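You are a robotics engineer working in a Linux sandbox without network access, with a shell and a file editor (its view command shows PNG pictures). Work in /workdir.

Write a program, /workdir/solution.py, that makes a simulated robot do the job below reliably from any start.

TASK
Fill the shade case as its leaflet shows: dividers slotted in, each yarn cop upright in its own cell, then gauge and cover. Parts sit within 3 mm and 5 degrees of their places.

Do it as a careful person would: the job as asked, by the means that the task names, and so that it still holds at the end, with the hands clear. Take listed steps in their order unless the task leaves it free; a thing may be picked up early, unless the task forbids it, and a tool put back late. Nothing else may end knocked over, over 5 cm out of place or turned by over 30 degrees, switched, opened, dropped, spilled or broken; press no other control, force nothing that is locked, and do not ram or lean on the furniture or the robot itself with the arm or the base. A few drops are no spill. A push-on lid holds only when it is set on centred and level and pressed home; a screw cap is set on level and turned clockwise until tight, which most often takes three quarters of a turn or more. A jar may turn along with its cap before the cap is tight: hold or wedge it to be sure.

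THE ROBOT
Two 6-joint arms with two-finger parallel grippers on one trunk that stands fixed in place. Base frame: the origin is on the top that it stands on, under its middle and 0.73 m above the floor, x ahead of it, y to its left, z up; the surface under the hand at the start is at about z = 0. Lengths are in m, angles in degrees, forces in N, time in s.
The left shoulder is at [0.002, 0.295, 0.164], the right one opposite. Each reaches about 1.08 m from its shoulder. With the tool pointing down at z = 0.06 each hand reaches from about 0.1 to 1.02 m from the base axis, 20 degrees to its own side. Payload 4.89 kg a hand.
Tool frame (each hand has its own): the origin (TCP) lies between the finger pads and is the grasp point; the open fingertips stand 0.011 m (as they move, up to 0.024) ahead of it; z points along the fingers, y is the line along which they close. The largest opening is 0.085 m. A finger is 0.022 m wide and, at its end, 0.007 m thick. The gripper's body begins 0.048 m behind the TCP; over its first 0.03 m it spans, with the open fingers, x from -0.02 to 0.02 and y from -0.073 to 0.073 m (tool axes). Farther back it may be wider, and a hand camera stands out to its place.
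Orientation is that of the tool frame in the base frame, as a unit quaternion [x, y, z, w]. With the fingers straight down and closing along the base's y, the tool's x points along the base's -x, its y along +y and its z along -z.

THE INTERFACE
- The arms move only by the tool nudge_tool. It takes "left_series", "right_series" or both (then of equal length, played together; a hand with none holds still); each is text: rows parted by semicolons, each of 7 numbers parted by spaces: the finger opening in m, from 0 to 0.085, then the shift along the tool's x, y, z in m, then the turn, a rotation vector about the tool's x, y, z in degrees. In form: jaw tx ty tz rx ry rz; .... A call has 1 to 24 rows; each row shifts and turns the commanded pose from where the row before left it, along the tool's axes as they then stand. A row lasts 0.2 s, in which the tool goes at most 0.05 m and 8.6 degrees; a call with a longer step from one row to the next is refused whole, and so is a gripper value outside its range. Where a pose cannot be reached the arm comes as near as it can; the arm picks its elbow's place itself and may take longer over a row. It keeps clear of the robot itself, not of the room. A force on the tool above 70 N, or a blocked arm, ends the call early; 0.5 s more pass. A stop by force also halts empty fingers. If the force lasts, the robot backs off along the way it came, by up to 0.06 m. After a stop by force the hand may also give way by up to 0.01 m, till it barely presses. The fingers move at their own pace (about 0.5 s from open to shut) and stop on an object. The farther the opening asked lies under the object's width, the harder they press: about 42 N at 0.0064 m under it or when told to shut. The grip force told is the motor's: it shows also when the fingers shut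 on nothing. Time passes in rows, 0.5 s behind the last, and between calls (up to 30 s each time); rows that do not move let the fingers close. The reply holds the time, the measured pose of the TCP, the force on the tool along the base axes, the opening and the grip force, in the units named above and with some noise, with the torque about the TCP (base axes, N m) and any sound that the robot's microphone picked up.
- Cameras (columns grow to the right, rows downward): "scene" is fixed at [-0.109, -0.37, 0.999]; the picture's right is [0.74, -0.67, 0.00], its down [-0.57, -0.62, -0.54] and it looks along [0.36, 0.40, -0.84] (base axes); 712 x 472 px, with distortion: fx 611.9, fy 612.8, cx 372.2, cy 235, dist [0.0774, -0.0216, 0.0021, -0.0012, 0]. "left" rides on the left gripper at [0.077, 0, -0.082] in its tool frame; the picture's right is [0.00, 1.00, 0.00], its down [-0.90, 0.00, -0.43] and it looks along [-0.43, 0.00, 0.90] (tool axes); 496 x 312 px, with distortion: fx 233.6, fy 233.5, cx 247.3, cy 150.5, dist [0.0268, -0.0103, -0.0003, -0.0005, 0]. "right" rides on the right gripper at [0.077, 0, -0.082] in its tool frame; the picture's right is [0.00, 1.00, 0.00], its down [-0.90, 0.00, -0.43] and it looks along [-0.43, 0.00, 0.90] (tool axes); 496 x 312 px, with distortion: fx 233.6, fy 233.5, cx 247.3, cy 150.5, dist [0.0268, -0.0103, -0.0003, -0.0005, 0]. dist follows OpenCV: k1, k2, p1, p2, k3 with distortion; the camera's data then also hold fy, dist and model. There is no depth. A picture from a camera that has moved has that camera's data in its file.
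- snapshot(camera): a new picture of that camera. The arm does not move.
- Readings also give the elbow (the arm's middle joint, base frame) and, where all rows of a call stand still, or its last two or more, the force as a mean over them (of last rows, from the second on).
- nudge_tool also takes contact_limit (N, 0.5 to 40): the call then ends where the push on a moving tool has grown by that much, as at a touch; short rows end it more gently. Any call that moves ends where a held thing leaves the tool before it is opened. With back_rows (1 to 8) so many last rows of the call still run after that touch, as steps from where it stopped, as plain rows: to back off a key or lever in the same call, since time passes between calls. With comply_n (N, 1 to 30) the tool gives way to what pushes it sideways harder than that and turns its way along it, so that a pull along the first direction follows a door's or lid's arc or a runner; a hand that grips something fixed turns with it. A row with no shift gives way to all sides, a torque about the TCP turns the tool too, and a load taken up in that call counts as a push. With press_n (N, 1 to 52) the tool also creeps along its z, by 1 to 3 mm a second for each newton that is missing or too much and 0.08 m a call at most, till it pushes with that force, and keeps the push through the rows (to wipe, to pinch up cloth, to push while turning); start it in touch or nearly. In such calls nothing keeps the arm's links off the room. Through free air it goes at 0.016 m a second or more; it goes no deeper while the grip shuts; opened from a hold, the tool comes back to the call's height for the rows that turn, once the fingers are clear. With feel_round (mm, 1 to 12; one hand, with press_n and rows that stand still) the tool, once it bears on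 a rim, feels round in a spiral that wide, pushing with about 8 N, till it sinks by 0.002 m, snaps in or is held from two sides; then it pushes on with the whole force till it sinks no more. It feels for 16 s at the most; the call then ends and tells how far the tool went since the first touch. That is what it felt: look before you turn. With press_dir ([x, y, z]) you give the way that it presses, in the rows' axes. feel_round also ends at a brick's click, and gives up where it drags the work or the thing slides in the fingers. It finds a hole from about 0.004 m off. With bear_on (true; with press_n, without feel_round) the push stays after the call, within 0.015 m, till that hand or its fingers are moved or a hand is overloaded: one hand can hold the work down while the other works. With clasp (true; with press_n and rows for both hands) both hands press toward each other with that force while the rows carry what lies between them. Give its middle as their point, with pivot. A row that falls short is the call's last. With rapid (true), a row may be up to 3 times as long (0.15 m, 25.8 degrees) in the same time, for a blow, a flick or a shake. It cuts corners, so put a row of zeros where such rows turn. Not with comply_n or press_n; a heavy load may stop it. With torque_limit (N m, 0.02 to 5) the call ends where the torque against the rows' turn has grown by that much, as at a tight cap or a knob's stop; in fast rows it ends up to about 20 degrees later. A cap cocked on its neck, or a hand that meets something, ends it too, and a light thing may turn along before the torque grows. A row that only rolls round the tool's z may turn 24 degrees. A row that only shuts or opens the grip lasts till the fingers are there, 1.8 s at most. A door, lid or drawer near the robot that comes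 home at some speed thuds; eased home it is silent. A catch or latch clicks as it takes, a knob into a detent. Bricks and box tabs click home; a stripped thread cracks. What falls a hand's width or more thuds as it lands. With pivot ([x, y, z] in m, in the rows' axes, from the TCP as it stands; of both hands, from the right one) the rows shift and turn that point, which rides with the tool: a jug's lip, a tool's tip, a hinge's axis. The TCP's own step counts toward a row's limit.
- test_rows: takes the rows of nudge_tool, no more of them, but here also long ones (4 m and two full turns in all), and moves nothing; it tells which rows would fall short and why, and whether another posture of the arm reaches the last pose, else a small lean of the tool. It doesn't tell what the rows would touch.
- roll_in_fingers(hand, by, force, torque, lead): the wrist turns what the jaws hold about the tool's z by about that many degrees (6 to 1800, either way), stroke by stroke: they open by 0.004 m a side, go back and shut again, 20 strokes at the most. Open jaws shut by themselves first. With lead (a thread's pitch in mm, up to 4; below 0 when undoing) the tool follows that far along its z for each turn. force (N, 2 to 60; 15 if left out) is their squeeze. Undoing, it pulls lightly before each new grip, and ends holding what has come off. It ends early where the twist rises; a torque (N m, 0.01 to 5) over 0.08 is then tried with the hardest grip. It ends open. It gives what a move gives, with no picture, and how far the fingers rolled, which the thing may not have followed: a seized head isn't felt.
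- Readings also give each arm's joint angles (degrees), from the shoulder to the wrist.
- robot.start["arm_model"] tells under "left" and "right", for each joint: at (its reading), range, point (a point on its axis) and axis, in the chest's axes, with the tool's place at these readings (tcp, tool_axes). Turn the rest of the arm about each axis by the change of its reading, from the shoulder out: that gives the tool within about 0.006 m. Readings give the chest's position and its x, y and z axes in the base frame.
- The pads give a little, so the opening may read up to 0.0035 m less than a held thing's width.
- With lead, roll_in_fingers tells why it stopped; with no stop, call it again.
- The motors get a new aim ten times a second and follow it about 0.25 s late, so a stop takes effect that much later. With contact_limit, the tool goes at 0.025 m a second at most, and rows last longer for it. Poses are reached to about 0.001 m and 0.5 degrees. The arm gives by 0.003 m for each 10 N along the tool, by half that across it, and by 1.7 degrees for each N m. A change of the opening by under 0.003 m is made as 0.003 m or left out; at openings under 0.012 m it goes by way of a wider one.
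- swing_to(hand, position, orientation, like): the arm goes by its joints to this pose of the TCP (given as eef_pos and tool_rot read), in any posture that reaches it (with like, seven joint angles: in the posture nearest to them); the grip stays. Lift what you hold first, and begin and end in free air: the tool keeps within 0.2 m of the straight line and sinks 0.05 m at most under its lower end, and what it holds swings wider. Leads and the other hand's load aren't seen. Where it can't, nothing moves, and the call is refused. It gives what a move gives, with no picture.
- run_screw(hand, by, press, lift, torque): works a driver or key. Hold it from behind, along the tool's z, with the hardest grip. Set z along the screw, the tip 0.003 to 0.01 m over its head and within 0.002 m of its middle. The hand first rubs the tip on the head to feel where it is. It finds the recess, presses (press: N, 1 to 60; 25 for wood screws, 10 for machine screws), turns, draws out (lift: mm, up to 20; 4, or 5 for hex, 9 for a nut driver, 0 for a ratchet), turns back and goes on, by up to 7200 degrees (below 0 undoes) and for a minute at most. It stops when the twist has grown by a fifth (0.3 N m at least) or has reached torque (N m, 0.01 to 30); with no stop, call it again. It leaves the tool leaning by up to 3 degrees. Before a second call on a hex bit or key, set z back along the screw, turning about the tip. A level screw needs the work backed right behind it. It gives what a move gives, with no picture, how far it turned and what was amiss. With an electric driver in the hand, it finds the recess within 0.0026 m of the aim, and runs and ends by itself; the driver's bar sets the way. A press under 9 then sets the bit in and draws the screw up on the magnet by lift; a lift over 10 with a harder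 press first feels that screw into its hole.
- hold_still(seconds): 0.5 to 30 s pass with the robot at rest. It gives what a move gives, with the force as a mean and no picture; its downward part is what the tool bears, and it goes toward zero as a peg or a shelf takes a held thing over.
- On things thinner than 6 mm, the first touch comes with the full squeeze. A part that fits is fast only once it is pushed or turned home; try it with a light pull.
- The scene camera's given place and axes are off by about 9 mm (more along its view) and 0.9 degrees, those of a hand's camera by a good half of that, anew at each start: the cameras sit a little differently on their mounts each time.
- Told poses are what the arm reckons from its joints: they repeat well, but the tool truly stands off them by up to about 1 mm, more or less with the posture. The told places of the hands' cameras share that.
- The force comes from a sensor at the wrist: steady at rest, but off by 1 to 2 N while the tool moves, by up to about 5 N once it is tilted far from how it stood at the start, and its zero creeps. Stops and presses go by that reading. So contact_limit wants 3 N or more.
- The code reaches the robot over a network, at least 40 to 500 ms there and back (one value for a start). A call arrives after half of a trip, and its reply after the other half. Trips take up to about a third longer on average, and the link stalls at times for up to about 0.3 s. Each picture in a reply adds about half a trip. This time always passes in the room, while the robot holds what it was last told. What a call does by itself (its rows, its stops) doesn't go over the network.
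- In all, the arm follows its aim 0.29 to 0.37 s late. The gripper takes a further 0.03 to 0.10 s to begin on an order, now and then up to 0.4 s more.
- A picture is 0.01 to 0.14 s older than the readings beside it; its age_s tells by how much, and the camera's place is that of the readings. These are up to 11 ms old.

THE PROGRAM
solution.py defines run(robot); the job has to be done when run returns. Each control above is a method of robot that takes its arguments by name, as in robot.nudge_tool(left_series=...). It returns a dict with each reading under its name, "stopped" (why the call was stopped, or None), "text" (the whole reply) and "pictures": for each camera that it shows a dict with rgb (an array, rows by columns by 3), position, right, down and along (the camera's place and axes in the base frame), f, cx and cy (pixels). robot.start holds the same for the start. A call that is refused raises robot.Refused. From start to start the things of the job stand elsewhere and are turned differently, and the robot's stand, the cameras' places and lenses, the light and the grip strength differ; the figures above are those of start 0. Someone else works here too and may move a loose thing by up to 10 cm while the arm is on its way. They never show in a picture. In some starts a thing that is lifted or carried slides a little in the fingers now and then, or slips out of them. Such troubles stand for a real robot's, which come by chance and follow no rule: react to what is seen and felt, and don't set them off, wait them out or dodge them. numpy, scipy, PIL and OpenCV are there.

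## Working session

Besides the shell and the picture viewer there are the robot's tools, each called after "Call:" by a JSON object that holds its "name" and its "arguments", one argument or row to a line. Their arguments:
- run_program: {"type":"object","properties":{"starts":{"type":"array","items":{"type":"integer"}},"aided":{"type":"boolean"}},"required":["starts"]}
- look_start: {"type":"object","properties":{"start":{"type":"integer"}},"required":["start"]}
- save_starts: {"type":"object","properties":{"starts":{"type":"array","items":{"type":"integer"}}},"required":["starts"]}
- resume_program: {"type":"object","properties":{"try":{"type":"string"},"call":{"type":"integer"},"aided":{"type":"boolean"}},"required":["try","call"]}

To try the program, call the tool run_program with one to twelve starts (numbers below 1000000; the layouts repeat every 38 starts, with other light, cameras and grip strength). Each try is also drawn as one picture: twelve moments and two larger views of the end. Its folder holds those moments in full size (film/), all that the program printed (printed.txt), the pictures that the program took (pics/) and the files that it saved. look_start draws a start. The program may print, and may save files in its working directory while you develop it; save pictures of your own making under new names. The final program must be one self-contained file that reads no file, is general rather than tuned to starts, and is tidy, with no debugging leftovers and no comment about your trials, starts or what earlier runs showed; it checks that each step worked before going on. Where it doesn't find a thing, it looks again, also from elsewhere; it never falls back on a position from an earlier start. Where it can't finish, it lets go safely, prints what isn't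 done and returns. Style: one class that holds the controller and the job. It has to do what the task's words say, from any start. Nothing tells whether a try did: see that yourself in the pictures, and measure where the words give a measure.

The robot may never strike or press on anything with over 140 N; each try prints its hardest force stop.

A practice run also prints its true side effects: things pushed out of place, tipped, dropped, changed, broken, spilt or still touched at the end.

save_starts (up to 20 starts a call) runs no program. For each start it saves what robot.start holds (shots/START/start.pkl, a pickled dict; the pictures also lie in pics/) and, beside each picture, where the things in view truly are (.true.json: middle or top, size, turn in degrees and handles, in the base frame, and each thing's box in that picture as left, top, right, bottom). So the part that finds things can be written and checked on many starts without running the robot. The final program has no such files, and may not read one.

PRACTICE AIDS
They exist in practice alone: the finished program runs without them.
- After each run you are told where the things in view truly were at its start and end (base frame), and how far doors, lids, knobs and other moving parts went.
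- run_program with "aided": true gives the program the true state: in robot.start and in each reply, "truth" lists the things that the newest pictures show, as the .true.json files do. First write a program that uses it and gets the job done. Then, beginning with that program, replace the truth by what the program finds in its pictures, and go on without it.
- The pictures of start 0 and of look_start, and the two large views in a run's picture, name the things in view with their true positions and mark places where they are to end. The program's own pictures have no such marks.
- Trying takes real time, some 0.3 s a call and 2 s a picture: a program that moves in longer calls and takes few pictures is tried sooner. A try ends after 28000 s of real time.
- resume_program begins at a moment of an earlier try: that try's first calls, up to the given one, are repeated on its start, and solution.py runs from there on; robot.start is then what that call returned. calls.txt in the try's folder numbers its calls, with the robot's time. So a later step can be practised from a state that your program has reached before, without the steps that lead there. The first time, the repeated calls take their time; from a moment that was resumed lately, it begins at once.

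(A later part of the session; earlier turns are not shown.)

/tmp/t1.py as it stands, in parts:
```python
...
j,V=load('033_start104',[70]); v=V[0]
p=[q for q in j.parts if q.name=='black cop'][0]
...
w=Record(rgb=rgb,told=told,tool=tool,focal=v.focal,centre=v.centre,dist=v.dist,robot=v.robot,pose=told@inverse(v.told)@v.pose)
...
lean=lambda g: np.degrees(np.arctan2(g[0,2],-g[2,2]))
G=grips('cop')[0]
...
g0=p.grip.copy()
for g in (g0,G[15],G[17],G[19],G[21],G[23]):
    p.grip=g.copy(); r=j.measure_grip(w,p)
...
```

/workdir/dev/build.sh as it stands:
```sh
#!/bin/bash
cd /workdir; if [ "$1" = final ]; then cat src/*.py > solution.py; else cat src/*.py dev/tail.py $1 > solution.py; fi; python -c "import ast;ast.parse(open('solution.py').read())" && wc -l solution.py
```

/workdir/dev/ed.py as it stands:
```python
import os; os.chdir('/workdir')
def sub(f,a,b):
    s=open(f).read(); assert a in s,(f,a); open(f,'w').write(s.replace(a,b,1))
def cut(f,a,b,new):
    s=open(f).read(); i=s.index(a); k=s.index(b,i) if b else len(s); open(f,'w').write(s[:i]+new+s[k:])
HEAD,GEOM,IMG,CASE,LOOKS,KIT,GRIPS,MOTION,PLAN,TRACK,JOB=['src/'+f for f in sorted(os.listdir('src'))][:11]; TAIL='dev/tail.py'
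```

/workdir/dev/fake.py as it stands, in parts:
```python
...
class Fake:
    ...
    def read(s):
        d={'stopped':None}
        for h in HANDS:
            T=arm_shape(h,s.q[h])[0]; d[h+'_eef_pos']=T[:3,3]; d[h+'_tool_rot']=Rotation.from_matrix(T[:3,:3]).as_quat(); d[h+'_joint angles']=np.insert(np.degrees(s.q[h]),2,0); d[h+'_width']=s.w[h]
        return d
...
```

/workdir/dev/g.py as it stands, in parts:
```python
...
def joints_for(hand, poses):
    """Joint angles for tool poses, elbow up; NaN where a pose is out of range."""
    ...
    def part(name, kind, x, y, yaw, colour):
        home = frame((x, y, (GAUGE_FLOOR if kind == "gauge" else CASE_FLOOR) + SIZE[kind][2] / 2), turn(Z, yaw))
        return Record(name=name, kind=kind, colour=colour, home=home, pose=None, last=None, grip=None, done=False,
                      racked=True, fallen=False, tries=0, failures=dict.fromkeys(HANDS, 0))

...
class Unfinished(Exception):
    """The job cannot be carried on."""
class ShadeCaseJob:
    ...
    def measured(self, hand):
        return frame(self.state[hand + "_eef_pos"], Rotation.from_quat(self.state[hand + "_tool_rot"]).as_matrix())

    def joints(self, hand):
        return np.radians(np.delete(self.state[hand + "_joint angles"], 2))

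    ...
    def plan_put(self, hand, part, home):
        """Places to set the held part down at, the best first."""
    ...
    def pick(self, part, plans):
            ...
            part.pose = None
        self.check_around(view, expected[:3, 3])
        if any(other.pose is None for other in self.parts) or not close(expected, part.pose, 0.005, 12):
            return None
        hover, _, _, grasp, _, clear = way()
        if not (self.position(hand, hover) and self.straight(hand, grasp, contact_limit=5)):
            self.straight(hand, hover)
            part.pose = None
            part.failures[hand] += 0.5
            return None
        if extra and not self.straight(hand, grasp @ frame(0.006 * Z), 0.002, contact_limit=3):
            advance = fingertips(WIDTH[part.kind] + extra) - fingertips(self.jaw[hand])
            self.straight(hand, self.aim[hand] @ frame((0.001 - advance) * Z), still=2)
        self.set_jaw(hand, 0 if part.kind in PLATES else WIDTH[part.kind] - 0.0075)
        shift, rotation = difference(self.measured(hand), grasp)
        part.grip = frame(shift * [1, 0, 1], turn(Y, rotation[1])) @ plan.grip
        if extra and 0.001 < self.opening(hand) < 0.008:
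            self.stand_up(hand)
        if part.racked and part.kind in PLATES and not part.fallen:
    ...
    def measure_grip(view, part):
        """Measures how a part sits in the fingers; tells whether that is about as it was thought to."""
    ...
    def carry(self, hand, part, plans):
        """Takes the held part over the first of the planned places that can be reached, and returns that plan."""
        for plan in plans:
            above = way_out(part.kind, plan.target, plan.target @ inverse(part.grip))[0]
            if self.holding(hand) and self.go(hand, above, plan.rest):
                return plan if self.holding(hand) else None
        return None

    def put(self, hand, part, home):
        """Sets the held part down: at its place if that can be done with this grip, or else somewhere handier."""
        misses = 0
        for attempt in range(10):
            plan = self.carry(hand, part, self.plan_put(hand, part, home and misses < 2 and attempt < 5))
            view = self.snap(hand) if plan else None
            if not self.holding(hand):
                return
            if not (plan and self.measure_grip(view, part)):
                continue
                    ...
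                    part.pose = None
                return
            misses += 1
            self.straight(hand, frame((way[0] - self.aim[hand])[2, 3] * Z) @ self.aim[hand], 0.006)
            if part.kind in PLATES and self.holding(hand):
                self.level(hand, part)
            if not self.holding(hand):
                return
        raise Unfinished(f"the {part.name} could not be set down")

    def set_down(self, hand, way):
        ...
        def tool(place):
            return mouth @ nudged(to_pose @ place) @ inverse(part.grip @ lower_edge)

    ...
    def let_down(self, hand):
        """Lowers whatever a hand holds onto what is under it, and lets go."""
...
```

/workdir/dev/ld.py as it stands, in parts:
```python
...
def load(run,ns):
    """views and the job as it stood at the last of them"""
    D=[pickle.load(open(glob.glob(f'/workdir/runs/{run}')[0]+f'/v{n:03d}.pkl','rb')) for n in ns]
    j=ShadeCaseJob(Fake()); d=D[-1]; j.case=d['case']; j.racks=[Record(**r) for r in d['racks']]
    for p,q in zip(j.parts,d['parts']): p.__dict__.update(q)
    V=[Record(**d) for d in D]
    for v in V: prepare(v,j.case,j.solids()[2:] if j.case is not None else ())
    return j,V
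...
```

```bash
cd /workdir/dev; cat fake.py; python - <<'E'
s=open('/tmp/t1.py').read()
s=s[:s.index('for g in (g0')]
s+='''
print(np.degrees(j.joints('right')).round(), tool[:3,3], tool[:3,2])
for g in (g0,G[19]):
  for seed in range(3):
    j.random=np.random.default_rng(seed)
    j.robot.q['right']=joints_for('right',tool); j.robot.w['right']=0.0355; j.jaw['right']=0.03; j.state=j.robot.read(); j.aim['right']=j.measured('right')
    p.grip=g.copy(); r=j.measure_grip(w,p); t=time.time()
    pl=j.plan_put('right',p,True); print(round(lean(p.grip)),[(q.to,round(q.cost,1),q.rest) for q in pl], time.time()-t)
    print(j.carry('right',p,pl) is not None, time.time()-t)
'''
open('/tmp/t2.py','w').write(s)
E
./pd /tmp/t2.py; sed -n 1,400p ../src/70_track.py
```

```text
from off import *
import json
class Fake:
    """kinematic robot"""
    class Refused(Exception): pass
    def __init__(s):
        s.q={h:RESTS[0].copy() for h in HANDS}; s.w={h:OPEN for h in HANDS}; s.rows=0; s.start=s.read()
    def read(s):
        d={'stopped':None}
        for h in HANDS:
            T=arm_shape(h,s.q[h])[0]; d[h+'_eef_pos']=T[:3,3]; d[h+'_tool_rot']=Rotation.from_matrix(T[:3,:3]).as_quat(); d[h+'_joint angles']=np.insert(np.degrees(s.q[h]),2,0); d[h+'_width']=s.w[h]
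        return d
    def nudge_tool(s,**k):
        for h in HANDS:
            if h+'_series' in k:
                T=arm_shape(h,s.q[h])[0]
                for r in k[h+'_series'].split(';'):
                    v=np.array(r.split(),float); assert np.linalg.norm(v[1:4])<=.05 and np.linalg.norm(v[4:])<=8.6,v
                    T=T@nudged(np.r_[v[1:4],np.radians(v[4:])]); s.w[h]=v[0]; s.rows+=1
                    q=joints_for(h,T)
                    if not np.isnan(q).any(): s.q[h]=q
        return s.read()
def layout(n):
    T={}
    for f in glob.glob(f'/workdir/shots/{n}/pics/*.true.json'):
        for t in json.load(open(f))['things']: T[(t['name'],tuple(t['centre']))]=t
    for d in SURV:
        if d['n']==n:
            for t in d['truth']: T[(t['name'],tuple(t['centre']))]=t
    T=list(T.values()); sd=[t for t in T if 'short' in t['name']]
    C=np.array([sd[0]['centre'][0]-0.0644,max(t['centre'][1] for t in sd)+0.16,0])
    return C,T
SURV=[dict(n=d['n'],truth=d['truth']) for d in ready()]
grip [[-0.3  0.  -0.9 -0. ]
 [ 0.  -1.  -0.  -0. ]
 [-0.9 -0.   0.3  0. ]
 [ 0.   0.   0.   1. ]] right
[(0, 0), (1, -12), (2, 12), (3, -25), (4, 25), (5, -40), (6, 40), (7, -55), (8, 55), (9, -70), (10, 70), (11, -80), (12, 80), (13, -95), (14, 95), (15, -110), (16, 110), (17, -125), (18, 125), (19, -110), (20, 110), (21, -125), (22, 125), (23, -140), (24, 140), (25, -155), (26, 155)]
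[ -10.  -25.  141.   91.   65. -136.] [ 0.3 -0.2  0.1] [-0.3  0.5 -0.8]
-133 [('lay', np.float64(5.7), np.int64(0)), ('lay', np.float64(6.0), np.int64(0)), ('lay', np.float64(6.1), np.int64(0)), ('lay', np.float64(6.8), np.int64(0)), ('lay', np.float64(6.8), np.int64(0))] 0.9620480537414551
False 0.9882497787475586
-133 [('lay', np.float64(6.5), np.int64(0)), ('lay', np.float64(6.7), np.int64(0)), ('lay', np.float64(7.3), np.int64(0)), ('lay', np.float64(7.7), np.int64(5)), ('lay', np.float64(8.3), np.int64(0))] 0.7761714458465576
False 0.777247428894043
-133 [('lay', np.float64(6.5), np.int64(0)), ('lay', np.float64(6.8), np.int64(0)), ('lay', np.float64(7.1), np.int64(0)), ('lay', np.float64(7.2), np.int64(0)), ('lay', np.float64(7.3), np.int64(0))] 0.8167979717254639
False 0.8178908824920654
-132 [('lay', np.float64(6.3), np.int64(0)), ('lay', np.float64(6.5), np.int64(0)), ('lay', np.float64(6.6), np.int64(0)), ('lay', np.float64(6.6), np.int64(0)), ('lay', np.float64(6.7), np.int64(0))] 0.7952976226806641
False 0.7964315414428711
-132 [('lay', np.float64(6.1), np.int64(0)), ('lay', np.float64(6.3), np.int64(0)), ('lay', np.float64(6.5), np.int64(0)), ('lay', np.float64(6.9), np.int64(0)), ('lay', np.float64(6.9), np.int64(0))] 0.7760281562805176
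False 0.7770864963531494
-132 [('lay', np.float64(6.3), np.int64(0)), ('lay', np.float64(6.5), np.int64(0)), ('lay', np.float64(6.6), np.int64(0)), ('lay', np.float64(6.9), np.int64(0)), ('lay', np.float64(7.1), np.int64(0))] 0.8481483459472656
False 0.8493683338165283

    # ------------------------------------------------------------ keeping track of the parts

    def calibrate(self):
        """Finds the case and, on it, how each camera truly sits on its hand."""
        for attempt in range(6):
            view = self.look("right", np.array([0.35, 0.0, 0.03]) + self.random.normal(0, 0.04, 3) * [1, 1, 0] * (attempt > 0),
                             (-0.05, -0.05, 0.45))
            self.case = find_case(view) if view else None
            if self.case is not None:
                break
        else:
            raise Unfinished("the case was not found")
        for hand in HANDS[::-1]:
            fits = []
            for attempt in range(3):
                offsets = CASE_VIEWS @ turn(Z, 50 * attempt) * [1, 1 if hand == "right" else -1, 1]
                views = self.looks(hand, [(self.case[:3, 3] + 0.03 * Z, *sight) for sight in zip(offsets, CASE_PANS)])
                fits += [fit_case_and_mount(views, self.case @ level_shift(self.random.normal(0, [0.003, 0.003, 0, 0.01])),
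                                            nudged(self.random.normal(0, [0.003] * 3 + [0.005] * 3)))
                         for _ in range(30 * (len(views) > 3))]
                share, case, mount = max(fits, key=lambda fit: fit[0], default=(0, None, None))
                if share > 0.68:
                    break
            if share < 0.55:
                raise Unfinished(f"the {hand} camera could not be calibrated")
            self.case, self.mount[hand] = case, mount

    def survey(self):
        """Looks over the whole bench and finds all the parts."""
        views = []
        for hand in HANDS:
            views += self.looks(hand, [(self.case[:3, 3] + (x, y, 0.03), offset) for x, y, offset in BENCH_VIEWS[hand]])
        self.identify(views, np.repeat(self.case[:2, 3], 2) + BENCH)
        self.find_missing()

    def find_missing(self):
        """Looks, from more and more places, for the parts whose places are not known."""
        for attempt in range(8):
            missing = [part for part in self.parts if part.pose is None]
            if not missing:
                return
            if missing[0].last is not None and attempt < 5:
                spots, reach = [missing[0].last[:3, 3] * [1, 1, 0]] * 3, 0.14 + 0.04 * attempt
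            else:
                spots = grid(*np.linspace(BENCH[::2], BENCH[1::2], 7)[1::2].T, [0]) + self.case[:3, 3]
                reach = 0.2
            views = self.either_looks([(spot + self.random.normal(0, 0.015 * min(attempt, 3), 3) * [1, 1, 0] + 0.03 * Z,
                                        turn(Z, 120 * number + 70 * attempt) @ (0.11, 0, 0.25 + 0.02 * min(attempt, 3)))
                                       for number, spot in enumerate(spots)], attempt % 3 == 2)
            if views:
                area = np.stack([np.min(spots, 0)[:2] - reach, np.max(spots, 0)[:2] + reach], 1).ravel()
                self.identify(views, area, attempt > 0)
                for part in missing:
                    if part.pose is None and part.kind != "cop" and (attempt > 1 or not part.racked):
                        self.find_fallen(views, part, area + [-0.15, 0.15] * 2)
        missing = [part.name for part in self.parts if part.pose is None]
        if missing:
            raise Unfinished("not found: " + ", ".join(missing))

    def identify(self, views, area, thorough=False):
        """Searches an area in the pictures for the parts whose places are not known."""
        def missing(kind):
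            return [part for part in self.parts if part.kind == kind and part.pose is None and (part.racked or kind == "cop")]

        def accept(part, fit):
            if fit.tried > 25 and distance_to(self.solids()[5:], fit.pose[:3, 3]) > (0.012 if part.kind == "cop" else 0.002):
                flipped = part.kind != "cop" and fit.pose[:3, 0] @ (Y if part.last is None else part.last[:3, 0]) < 0
                pose = fit.pose @ HALF_TURN if flipped else fit.pose
                part.pose = settled(part.kind, self.case, pose) if part.kind == "cop" else pose
                part.last = part.pose if part.last is None else part.last

        for part in missing("cover"):
            fit = fit_part(views, part, find_cover(views, area, self.solids()[2:]), LEVEL, self.solids()[2:])
            if fit.share > 0.55:
                accept(part, fit)
        if missing("long") + missing("short"):
            for kind, pose in find_dividers(views, area, self.solids()[2:] + [solid(self.case, (0.19, 0.22, 0.09))]):
                fit = fit_part(views, Record(kind=kind, fallen=False), pose, LEVEL, self.solids()[2:])
                if fit.share > 0.6 and missing(kind):
                    accept(missing(kind)[0], fit)
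        for kind, anyhow in [("cop", False), ("gauge", False)] + [("cop", True)] * thorough:
            found = [candidate for part in missing(kind) for candidate in self.candidates(views, part, area, anyhow)]
            for mark, part, fit in sorted(found, key=lambda candidate: -candidate[0]):
                if part.pose is None and mark > LEAST[kind][2] and fit.share > LEAST[kind][1]:
                    accept(part, fit)

    def find_fallen(self, views, part, area):
        """Searches an area for a plate or the cover in any pose, then makes sure of it with pictures from all round."""
        def search(pictures, within):
            for other in self.parts:
                if other.pose is not None and other.colour in LOOK_ALIKES[part.colour]:
                    for view in pictures:
                        paint_out(view, part.colour, other)
            return fit_fallen(pictures, part, within, solids)

        part.fallen, solids, tried = True, self.solids()[2:], [np.full(3, np.inf)]
        for rough in search(views, area):
            spot = rough.pose[:3, 3]
            if rough.mark < 0.15 or len(tried) > 2 or np.linalg.norm(spot - tried, axis=1).min() < 0.05:
                continue
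            tried.append(spot)
            offset = np.array([0.13, 0, 0.28 if part.kind == "cover" else 0.19]) @ turn(Z, self.random.uniform(0, 60))
            near = self.either_looks([(spot, turn(Z, yaw) @ offset) for yaw in range(0, 360, 60)])
            if len(near) > 2:
                fit = search(near, np.repeat(spot[:2], 2) + np.multiply([-1, 1, -1, 1], SIZE[part.kind][0] / 2 + 0.07))[0]
                pose, clear = (fit.pose, 1) if part.kind == "cover" else right_way_up(near, part, fit.pose, solids)
                if fit.mark > 0.22 and (clear > 0.06 or part.kind == "gauge"):
                    part.pose = pose
                    return
        part.fallen = False

    def candidates(self, views, part, area, anyhow):
        """Where a cop or the gauge may be, as (mark, part, fit): at rest on the bench, or anyhow if asked or in the case."""
        solids = self.solids()[2:]
        for height in (0.03, 0.06, 0.09) if anyhow else (0.032,):
            for spot in colour_spots(views, part, height, area, solids, 2 if anyhow else 5):
                near = [shape for shape in solids[3:] if distance_to([shape], spot) < 0.035]
                options = [] if anyhow else list(poses_at_rest(views, part, self.case, spot, near))
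                in_case = part.kind == "cop" and not part.racked and ground(self.case, spot) == CASE_FLOOR
                if anyhow or in_case:
                    options += poses_anyhow(views, part, spot, near)
                for score, pose, spread in options:
                    if score > max(LEAST[part.kind][0], max(option[0] for option in options) - 0.12):
                        fit = fit_part(views, part, pose, spread, solids)
                        if in_case or self.fits_shade(views, part, fit.pose):
                            yield score * fit.share, part, fit

    @staticmethod
    def fits_shade(views, part, pose):
        """Tells white, grey and black apart, which differ in lightness alone, on the bench."""
        low, high = {"white": (0.1, 9), "grey": (-0.6, 0.1), "black": (-9, -0.6)}.get(part.colour, (None, None))
        return low is None or low < lightness(views, pose) < high

    def confirm(self, views, part):
        """Measures a part anew where it is thought to be; tells whether it is there."""
        solids = self.solids(part)[2:]
        propped = 0.05 < abs(part.pose[2, 2]) < 0.99
        spread = [0.004, 0.004, 0.003, 0.1, 0.1, 0.1] if propped else [0.004, 0.004, 0.0003, 0.002, 0.002, 0.06]
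        fit = fit_part(views, part, part.pose, spread, solids, rounds=((8, 4), (0, 3), (0, 2)))
        if part.kind == "cop" and part.pose[2, 2] < 0.99 and fit.share < 0.8:
            reverse = fit_part(views, part, fit.pose @ frame(axes=turn(X, 180)), spread, solids, rounds=((8, 4), (0, 3), (0, 2)))
            fit = reverse if reverse.share > fit.share + 0.2 else fit
        there = fit.tried > 15 and fit.share > 0.45
        if there and part.kind == "cop":
            there = scores(views, part, fit.pose[None], solids)[0][0] > 0.2
        if there:
            part.pose = part.last = fit.pose
        return there

    def check_around(self, view, centre):
        """Forgets the places of the loose cops near a point that the picture shows to be gone."""
        for part in self.parts:
            if part.kind == "cop" and part.pose is not None and not part.done and np.linalg.norm(part.pose[:3, 3] - centre) < 0.2:
                score, worth = scores([view], part, part.pose[None], self.solids(part)[2:])
                if worth[0] > 0.7 and score[0] < 0.08:
                    part.pose = None

    def case_in(self, views, solids=()):
        """The case's pose as these pictures show it, which takes out the arm's small errors in that posture."""
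        solids = self.solids()[len(FIXTURES):] + list(solids)
        values, met, _ = fit_edges(views, lambda view, pose: case_edges(view, pose, solids),
                                   lambda values, view: (self.case @ level_shift(values), view.pose),
                                   [0.001, 0.001, 0.0002, 0.004], ((0, 3), (0, 2), (0, 1.5)))
        return self.case @ level_shift(values) if met > 30 else self.case

    def verify(self, part):
        """Looks at a divider, the gauge or the cover at its place, and marks it as done if it is all the way down."""
        across = part.pose[:3, 1] * np.sign(part.pose[:3, 1] @ (-1, -1, 0))
        spread = [0.003] * 3 + [0.02] * 3 if part.kind == "cover" else [0.001, 0.0005, 0.004, 0.002, 0.03, 0.003]
        views = []
        for side in (1, -1):
            views += self.either_looks([(part.pose[:3, 3], side * 0.12 * across + (0.26 if part.kind == "cover" else 0.19) * Z)])
            if views:
                home = self.case_in(views) @ part.home
                fit = fit_part(views, part, part.pose, spread, self.solids(part)[2:], home[:3, :3])
                there = fit.tried > 15 and fit.share > 0.45
                if there and fit.pose[2, 3] - home[2, 3] < 0.002 and fit.pose[2, 2] > np.cos(np.radians(2)):
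                    part.done = True
                    return
        part.pose = fit.pose if views and there else None

    def measure_cops(self):
        """How far each cop stands from the middle of its cell: None without its tip in sight, and not done without its yarn."""
        views = self.looks("right", [(self.case[:3, 3] + 0.06 * Z, offset) for offset in CASE_VIEWS])
        if len(views) < 3:
            raise Unfinished("the case could not be looked over")
        self.case, offsets = self.case_in(views), {}
        for part in self.parts:
            if part.kind == "cop":
                home = self.case @ part.home
                fit = fit_part(views, part, home, [0.003, 0.003, 0.0002, 0.001, 0.001, 0.01], self.solids(part)[2:],
                               rounds=((3, 3), (0, 2), (0, 1.5)))
                seen = fit.tried > 15 and fit.share > 0.5
                part.pose, offsets[part.name] = (fit.pose, (fit.pose - home)[:3, 3]) if seen else (home, None)
                part.done = seen or scores(views, part, home[None], self.solids(part)[2:])[0][0] > 0.15
        return offsets
```

```bash
cd /workdir/dev; sed -i "s/j.jaw\['right'\]=0.03;/j.jaw['right']=0.0355; j.held['right']=p;/" /tmp/t2.py; ./pd /tmp/t2.py | tail -13 | cut -c1-200; grep -c . ../runs/032_start104/calls.txt; ls ../runs/032_start104/pics | tail -4; python - <<'E'
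import json
for k in ('618_right','625_right'):
    print(json.load(open(f'/workdir/runs/032_start104/pics/{k}.json')))
E
```

```text
[ -10.  -25.  141.   91.   65. -136.] [ 0.3 -0.2  0.1] [-0.3  0.5 -0.8]
-133 [('lay', np.float64(5.7), np.int64(0)), ('lay', np.float64(6.0), np.int64(0)), ('lay', np.float64(6.1), np.int64(0)), ('lay', np.float64(6.8), np.int64(0)), ('lay', np.float64(6.8), np.int64(0))]
True 1.0391240119934082
-133 [('lay', np.float64(5.8), np.int64(0)), ('lay', np.float64(6.1), np.int64(0)), ('lay', np.float64(6.1), np.int64(0)), ('lay', np.float64(6.6), np.int64(0)), ('lay', np.float64(6.6), np.int64(0))]
True 0.8920035362243652
-133 [('lay', np.float64(5.7), np.int64(0)), ('lay', np.float64(6.0), np.int64(0)), ('lay', np.float64(6.1), np.int64(0)), ('lay', np.float64(6.6), np.int64(0)), ('lay', np.float64(6.7), np.int64(0))]
True 0.9647195339202881
-132 [('lay', np.float64(5.6), np.int64(0)), ('lay', np.float64(5.8), np.int64(0)), ('lay', np.float64(5.9), np.int64(0)), ('lay', np.float64(6.4), np.int64(0)), ('lay', np.float64(6.6), np.int64(0))]
True 0.9349870681762695
-132 [('lay', np.float64(5.6), np.int64(0)), ('lay', np.float64(5.9), np.int64(0)), ('lay', np.float64(5.9), np.int64(0)), ('lay', np.float64(6.2), np.int64(0)), ('lay', np.float64(6.4), np.int64(0))]
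True 0.9393889904022217
-132 [('lay', np.float64(5.6), np.int64(0)), ('lay', np.float64(5.8), np.int64(0)), ('lay', np.float64(5.9), np.int64(0)), ('lay', np.float64(6.3), np.int64(0)), ('lay', np.float64(6.4), np.int64(0))]
True 0.9353518486022949
574
618_right.json
618_right.png
625_right.json
625_right.png
{'position': [0.3338, -0.2459, 0.1555], 'right': [0.0473, -0.9641, 0.2614], 'down': [-0.5038, 0.2029, 0.8397], 'along': [-0.8624, -0.1715, -0.4761], 'f': 233.6, 'cx': 247.3, 'cy': 150.5, 'fy': 233.5, 'dist': [0.0268, -0.0103, -0.0003, -0.0005, 0], 'model': 'radial', 'age_s': 0.037}
{'position': [0.3231, -0.3102, 0.1577], 'right': [-0.8589, -0.5117, 0.0233], 'down': [-0.2334, 0.4315, 0.8714], 'along': [-0.456, 0.7429, -0.4901], 'f': 233.6, 'cx': 247.3, 'cy': 150.5, 'fy': 233.5, 'dist': [0.0268, -0.0103, -0.0003, -0.0005, 0], 'model': 'radial', 'age_s': 0.015}
```

```bash
cd /workdir; cat > /tmp/e.py <<'E'
from ed import *
sub(JOB,'''        raise Unfinished(f"the {part.name} could not be set down")
''','''        part.failures[hand] += 0.5
        self.let_down(hand)
''')
sub(JOB,'''at its place if that can be done with this grip, or else somewhere handier."""''','''at its place if that can be done with this grip, else somewhere handier, else where it is."""''')
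E
dev/pd /tmp/e.py; awk 'length>130' src/*.py; grep -h AUDIT runs/*/log.txt | tail -70 | cut -c1-250; cat dev/dg.py
```

```text
AUDIT [] [0.3 0.3 0.3] -0.06 grey cop [2.  0.9 0.5] tilt0 yaw13.0 black cop unseen gauge unseen cover unseen
AUDIT [] [ 0.1 -0.   0.6] -0.07 black cop unseen gauge unseen cover unseen
AUDIT [] [-0.3  0.5 -0.3] 0.05 black cop unseen gauge unseen cover unseen
AUDIT [] [ 0.6 -0.4 -0.5] 0.04 black cop unseen gauge unseen cover unseen
AUDIT [] [-0.2  0.2 -0.4] 0.32 grey cop [2.1 0.3 0.5] tilt0 yaw161.0 black cop unseen gauge unseen cover unseen
AUDIT [] [0.3 0.4 0.5] 0.17 black cop unseen gauge unseen cover unseen
AUDIT [] [0.1 1.2 0. ] 0.06 black cop unseen gauge unseen cover unseen
AUDIT [] [ 0.2  0.7 -0. ] 0.14 white cop [2.2 1.1 0.5] tilt0 yaw-17.0 black cop unseen gauge unseen cover unseen
AUDIT [] [ 0.6 -0.5 -0.5] 0.30 black cop unseen gauge unseen cover unseen
AUDIT [] [ 0.3 -0.  -0.6] -0.25 yellow cop [2.3 0.2 0.5] tilt0 yaw-156.0 black cop unseen gauge unseen cover unseen
AUDIT [] [0.5 0.3 0.1] 0.15 black cop unseen gauge unseen cover unseen
AUDIT [] [ 0.8  0.2 -0.6] -0.07 black cop unseen gauge unseen cover unseen
AUDIT [] [ 1.3 -0.5  0.7] -0.12 red cop [ -34.2 -430.1   -7.5] tilt0 yaw176.0 pink cop [  -4.1 -504.1  -33.5] tilt90 yaw0.0 orange cop [-209.9   25.9   -7.5] tilt0 yaw38.0 yellow cop [ 101.2 -311.1   -7.5] tilt0 yaw-143.0 green cop [-151.2 -457.2   -
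AUDIT [] [ 0.2  0.2 -0.6] 0.20 black cop unseen gauge [ 0.6  0.1 -0.5] tilt0 yaw-90.0 cover unseen
AUDIT [] [ 0.5 -0.  -0.6] -0.17 gauge unseen cover unseen
AUDIT [] [-0.3 -0.2 -0.2] -0.18 black cop unseen gauge unseen cover unseen
AUDIT [] [ 0.6 -0.2 -0.6] -0.18 pink cop [0.5 2.2 0.5] tilt0 yaw153.0 grey cop [-0.5 -2.2  0.5] tilt0 yaw-39.0 black cop unseen gauge unseen cover unseen
AUDIT [] [0.4 0.1 0. ] 0.11 red cop [2.1 0.9 0.5] tilt0 yaw-102.0 black cop unseen gauge unseen cover unseen
AUDIT [] [ 0.5 -0.4 -0.4] -0.09 green cop [3.9 5.  2.5] tilt20 yaw-171.0 black cop unseen gauge unseen cover unseen
AUDIT [] [-1.   0.1  0. ] -0.27 red cop [  -4.4 -569.4  -33.5] tilt90 yaw-1.0 pink cop [-204.1 -127.4   -7.5] tilt0 yaw88.0 orange cop [  85.1 -327.4   -7.5] tilt0 yaw-149.0 yellow cop [  28.4 -235.4   -7.5] tilt0 yaw-90.0 green cop [ -76.4 -503.6   
AUDIT [] [-0.6 -0.7  0.6] -0.00 red cop [ 129.2 -351.    -7.5] tilt0 yaw-168.0 pink cop [-175.8 -199.    -7.5] tilt0 yaw-90.0 orange cop [ 82.2 -36.   -7.5] tilt0 yaw-122.0 yellow cop [-101.8 -103.    -7.5] tilt0 yaw150.0 green cop [ 163.2 -460.    -
AUDIT [] [-0.8  1.1  0.4] -0.18 red cop [-279.2 -338.   -33.5] tilt90 yaw88.0 pink cop [-187.1 -215.    -7.5] tilt0 yaw92.0 orange cop [-269.9 -112.   -33.5] tilt90 yaw-88.0 yellow cop [ 116.2 -290.    -7.5] tilt0 yaw-169.0 green cop [-151.2 -487.2  
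AUDIT [] [ 1.5 -0.4  0.1] -0.08 red cop [ -86.1 -404.3   -7.5] tilt0 yaw-144.0 pink cop [-195.    12.7   -7.5] tilt0 yaw151.0 orange cop [-269.  -311.3  -33.5] tilt90 yaw-90.0 yellow cop [  10.1 -208.3   -7.5] tilt0 yaw79.0 green cop [-119.1 -318.4  
AUDIT [] [1.4 0.6 0. ] -0.13 red cop [  31.8 -395.1   -7.5] tilt0 yaw-55.0 pink cop [105.9 -76.1  -7.5] tilt0 yaw-7.0 orange cop [ -41.9 -269.1   -7.5] tilt0 yaw-155.0 yellow cop [ 101.2 -405.1  -33.5] tilt90 yaw178.0 green cop [-100.2 -494.2   -7.5]
AUDIT [] [ 1.5  0.1 -0.1] -0.07 red cop [ -25.1 -474.9   -7.5] tilt0 yaw-46.0 pink cop [  96.  -134.9   -7.5] tilt0 yaw116.0 orange cop [  93.  -355.9   -7.5] tilt0 yaw17.0 yellow cop [-164.9 -247.9   -7.5] tilt0 yaw-165.0 green cop [-226.1 -432.   -
AUDIT [] [ 1.2  0.3 -0.2] 0.01 red cop [  66.6 -560.   -33.5] tilt90 yaw-2.0 pink cop [-213.4   17.    -7.5] tilt0 yaw47.0 orange cop [-106.4 -218.    -7.5] tilt0 yaw-90.0 yellow cop [108.6 -16.   -7.5] tilt0 yaw157.0 green cop [-230.4 -260.   -33.5]
AUDIT [] [-0.4 -1.1 -0.8] -0.17 red cop [-192.  -313.5   -7.5] tilt0 yaw-171.0 pink cop [-274.9  -40.5  -33.5] tilt90 yaw92.0 orange cop [-117.7 -120.5   -7.5] tilt0 yaw-2.0 yellow cop [  -5.6 -408.5  -33.5] tilt90 yaw1.0 green cop [ 114.  -390.6   -
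AUDIT [] [ 0.3 -0.2  0.1] 0.04 brown cop [ 2.  -1.   0.5] tilt0 yaw151.0 gauge [ 0.6  0.1 -0.5] tilt0 yaw-90.0 cover unseen
import sys,glob,re
# digest: only what was unusual
pat=sys.argv[1]; upto=sys.argv[2] if len(sys.argv)>2 else None
for d in sorted(glob.glob(f'/workdir/runs/{pat}'),key=lambda f:int(f.split('start')[1])):
    print('==',d.split('/')[-1]); name=''; last=''; rep=0; pin=0
    for l in open(d+'/log.txt'):
        l=l.rstrip()
        if l.startswith('      .'): continue
        m=re.search(r'^(\[\d+).*PLAN (.*?) \[',l)
        if m:
            name=m.group(2); call=m.group(1)
            if upto and upto in name: break
            continue
        if 'pinch' in l and 'True' in l: pin+=1; continue
        if 'MEASURE' in l:
            v=[(k,x) for k,x in re.findall(r'(\w\w\w) (None|-?\d\.\d,-?\d\.\d)',l)]
            l=l.split('case')[0]+f'pinches{pin} '+' '.join(f'{k}{x}' for k,x in v if x=='None' or sum(float(a)**2 for a in x.split(','))>3.24); pin=0
        elif re.search(r'identify v1?\d-',l) and 'missing: []' in l: continue
        elif 'travel failed' in l or ('identify' in l and 'missing: []' not in l and 'cop' not in l): continue
        elif re.search(r'case \[',l): continue
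        elif re.search(r'(confirm|down|verify|grip).*True',l):
            m=re.search(r'sh(\d\.\d\d)',l)
            if not (m and float(m.group(1))<0.55): continue
        elif re.search(r'slot True calls (\d\d) ',l) and int(re.search(r'calls (\d+)',l).group(1))<50: continue
        elif re.search(r'pick (right|left)',l): continue
        l=re.sub(r'\s+',' ',l).replace('[ ','[')
        if l.startswith(' '): l=f'{call} {name[:14]}:'+l.replace(name,'')
        key=re.sub(r'[-\d. ]+','',l)
        if key==last: rep+=1; continue
        if rep: print(f'   (x{rep})')
        rep=0; last=key; print(l[:170])
```

```bash
cd /workdir/dev; ./build.sh
```

```text
2150 solution.py
```

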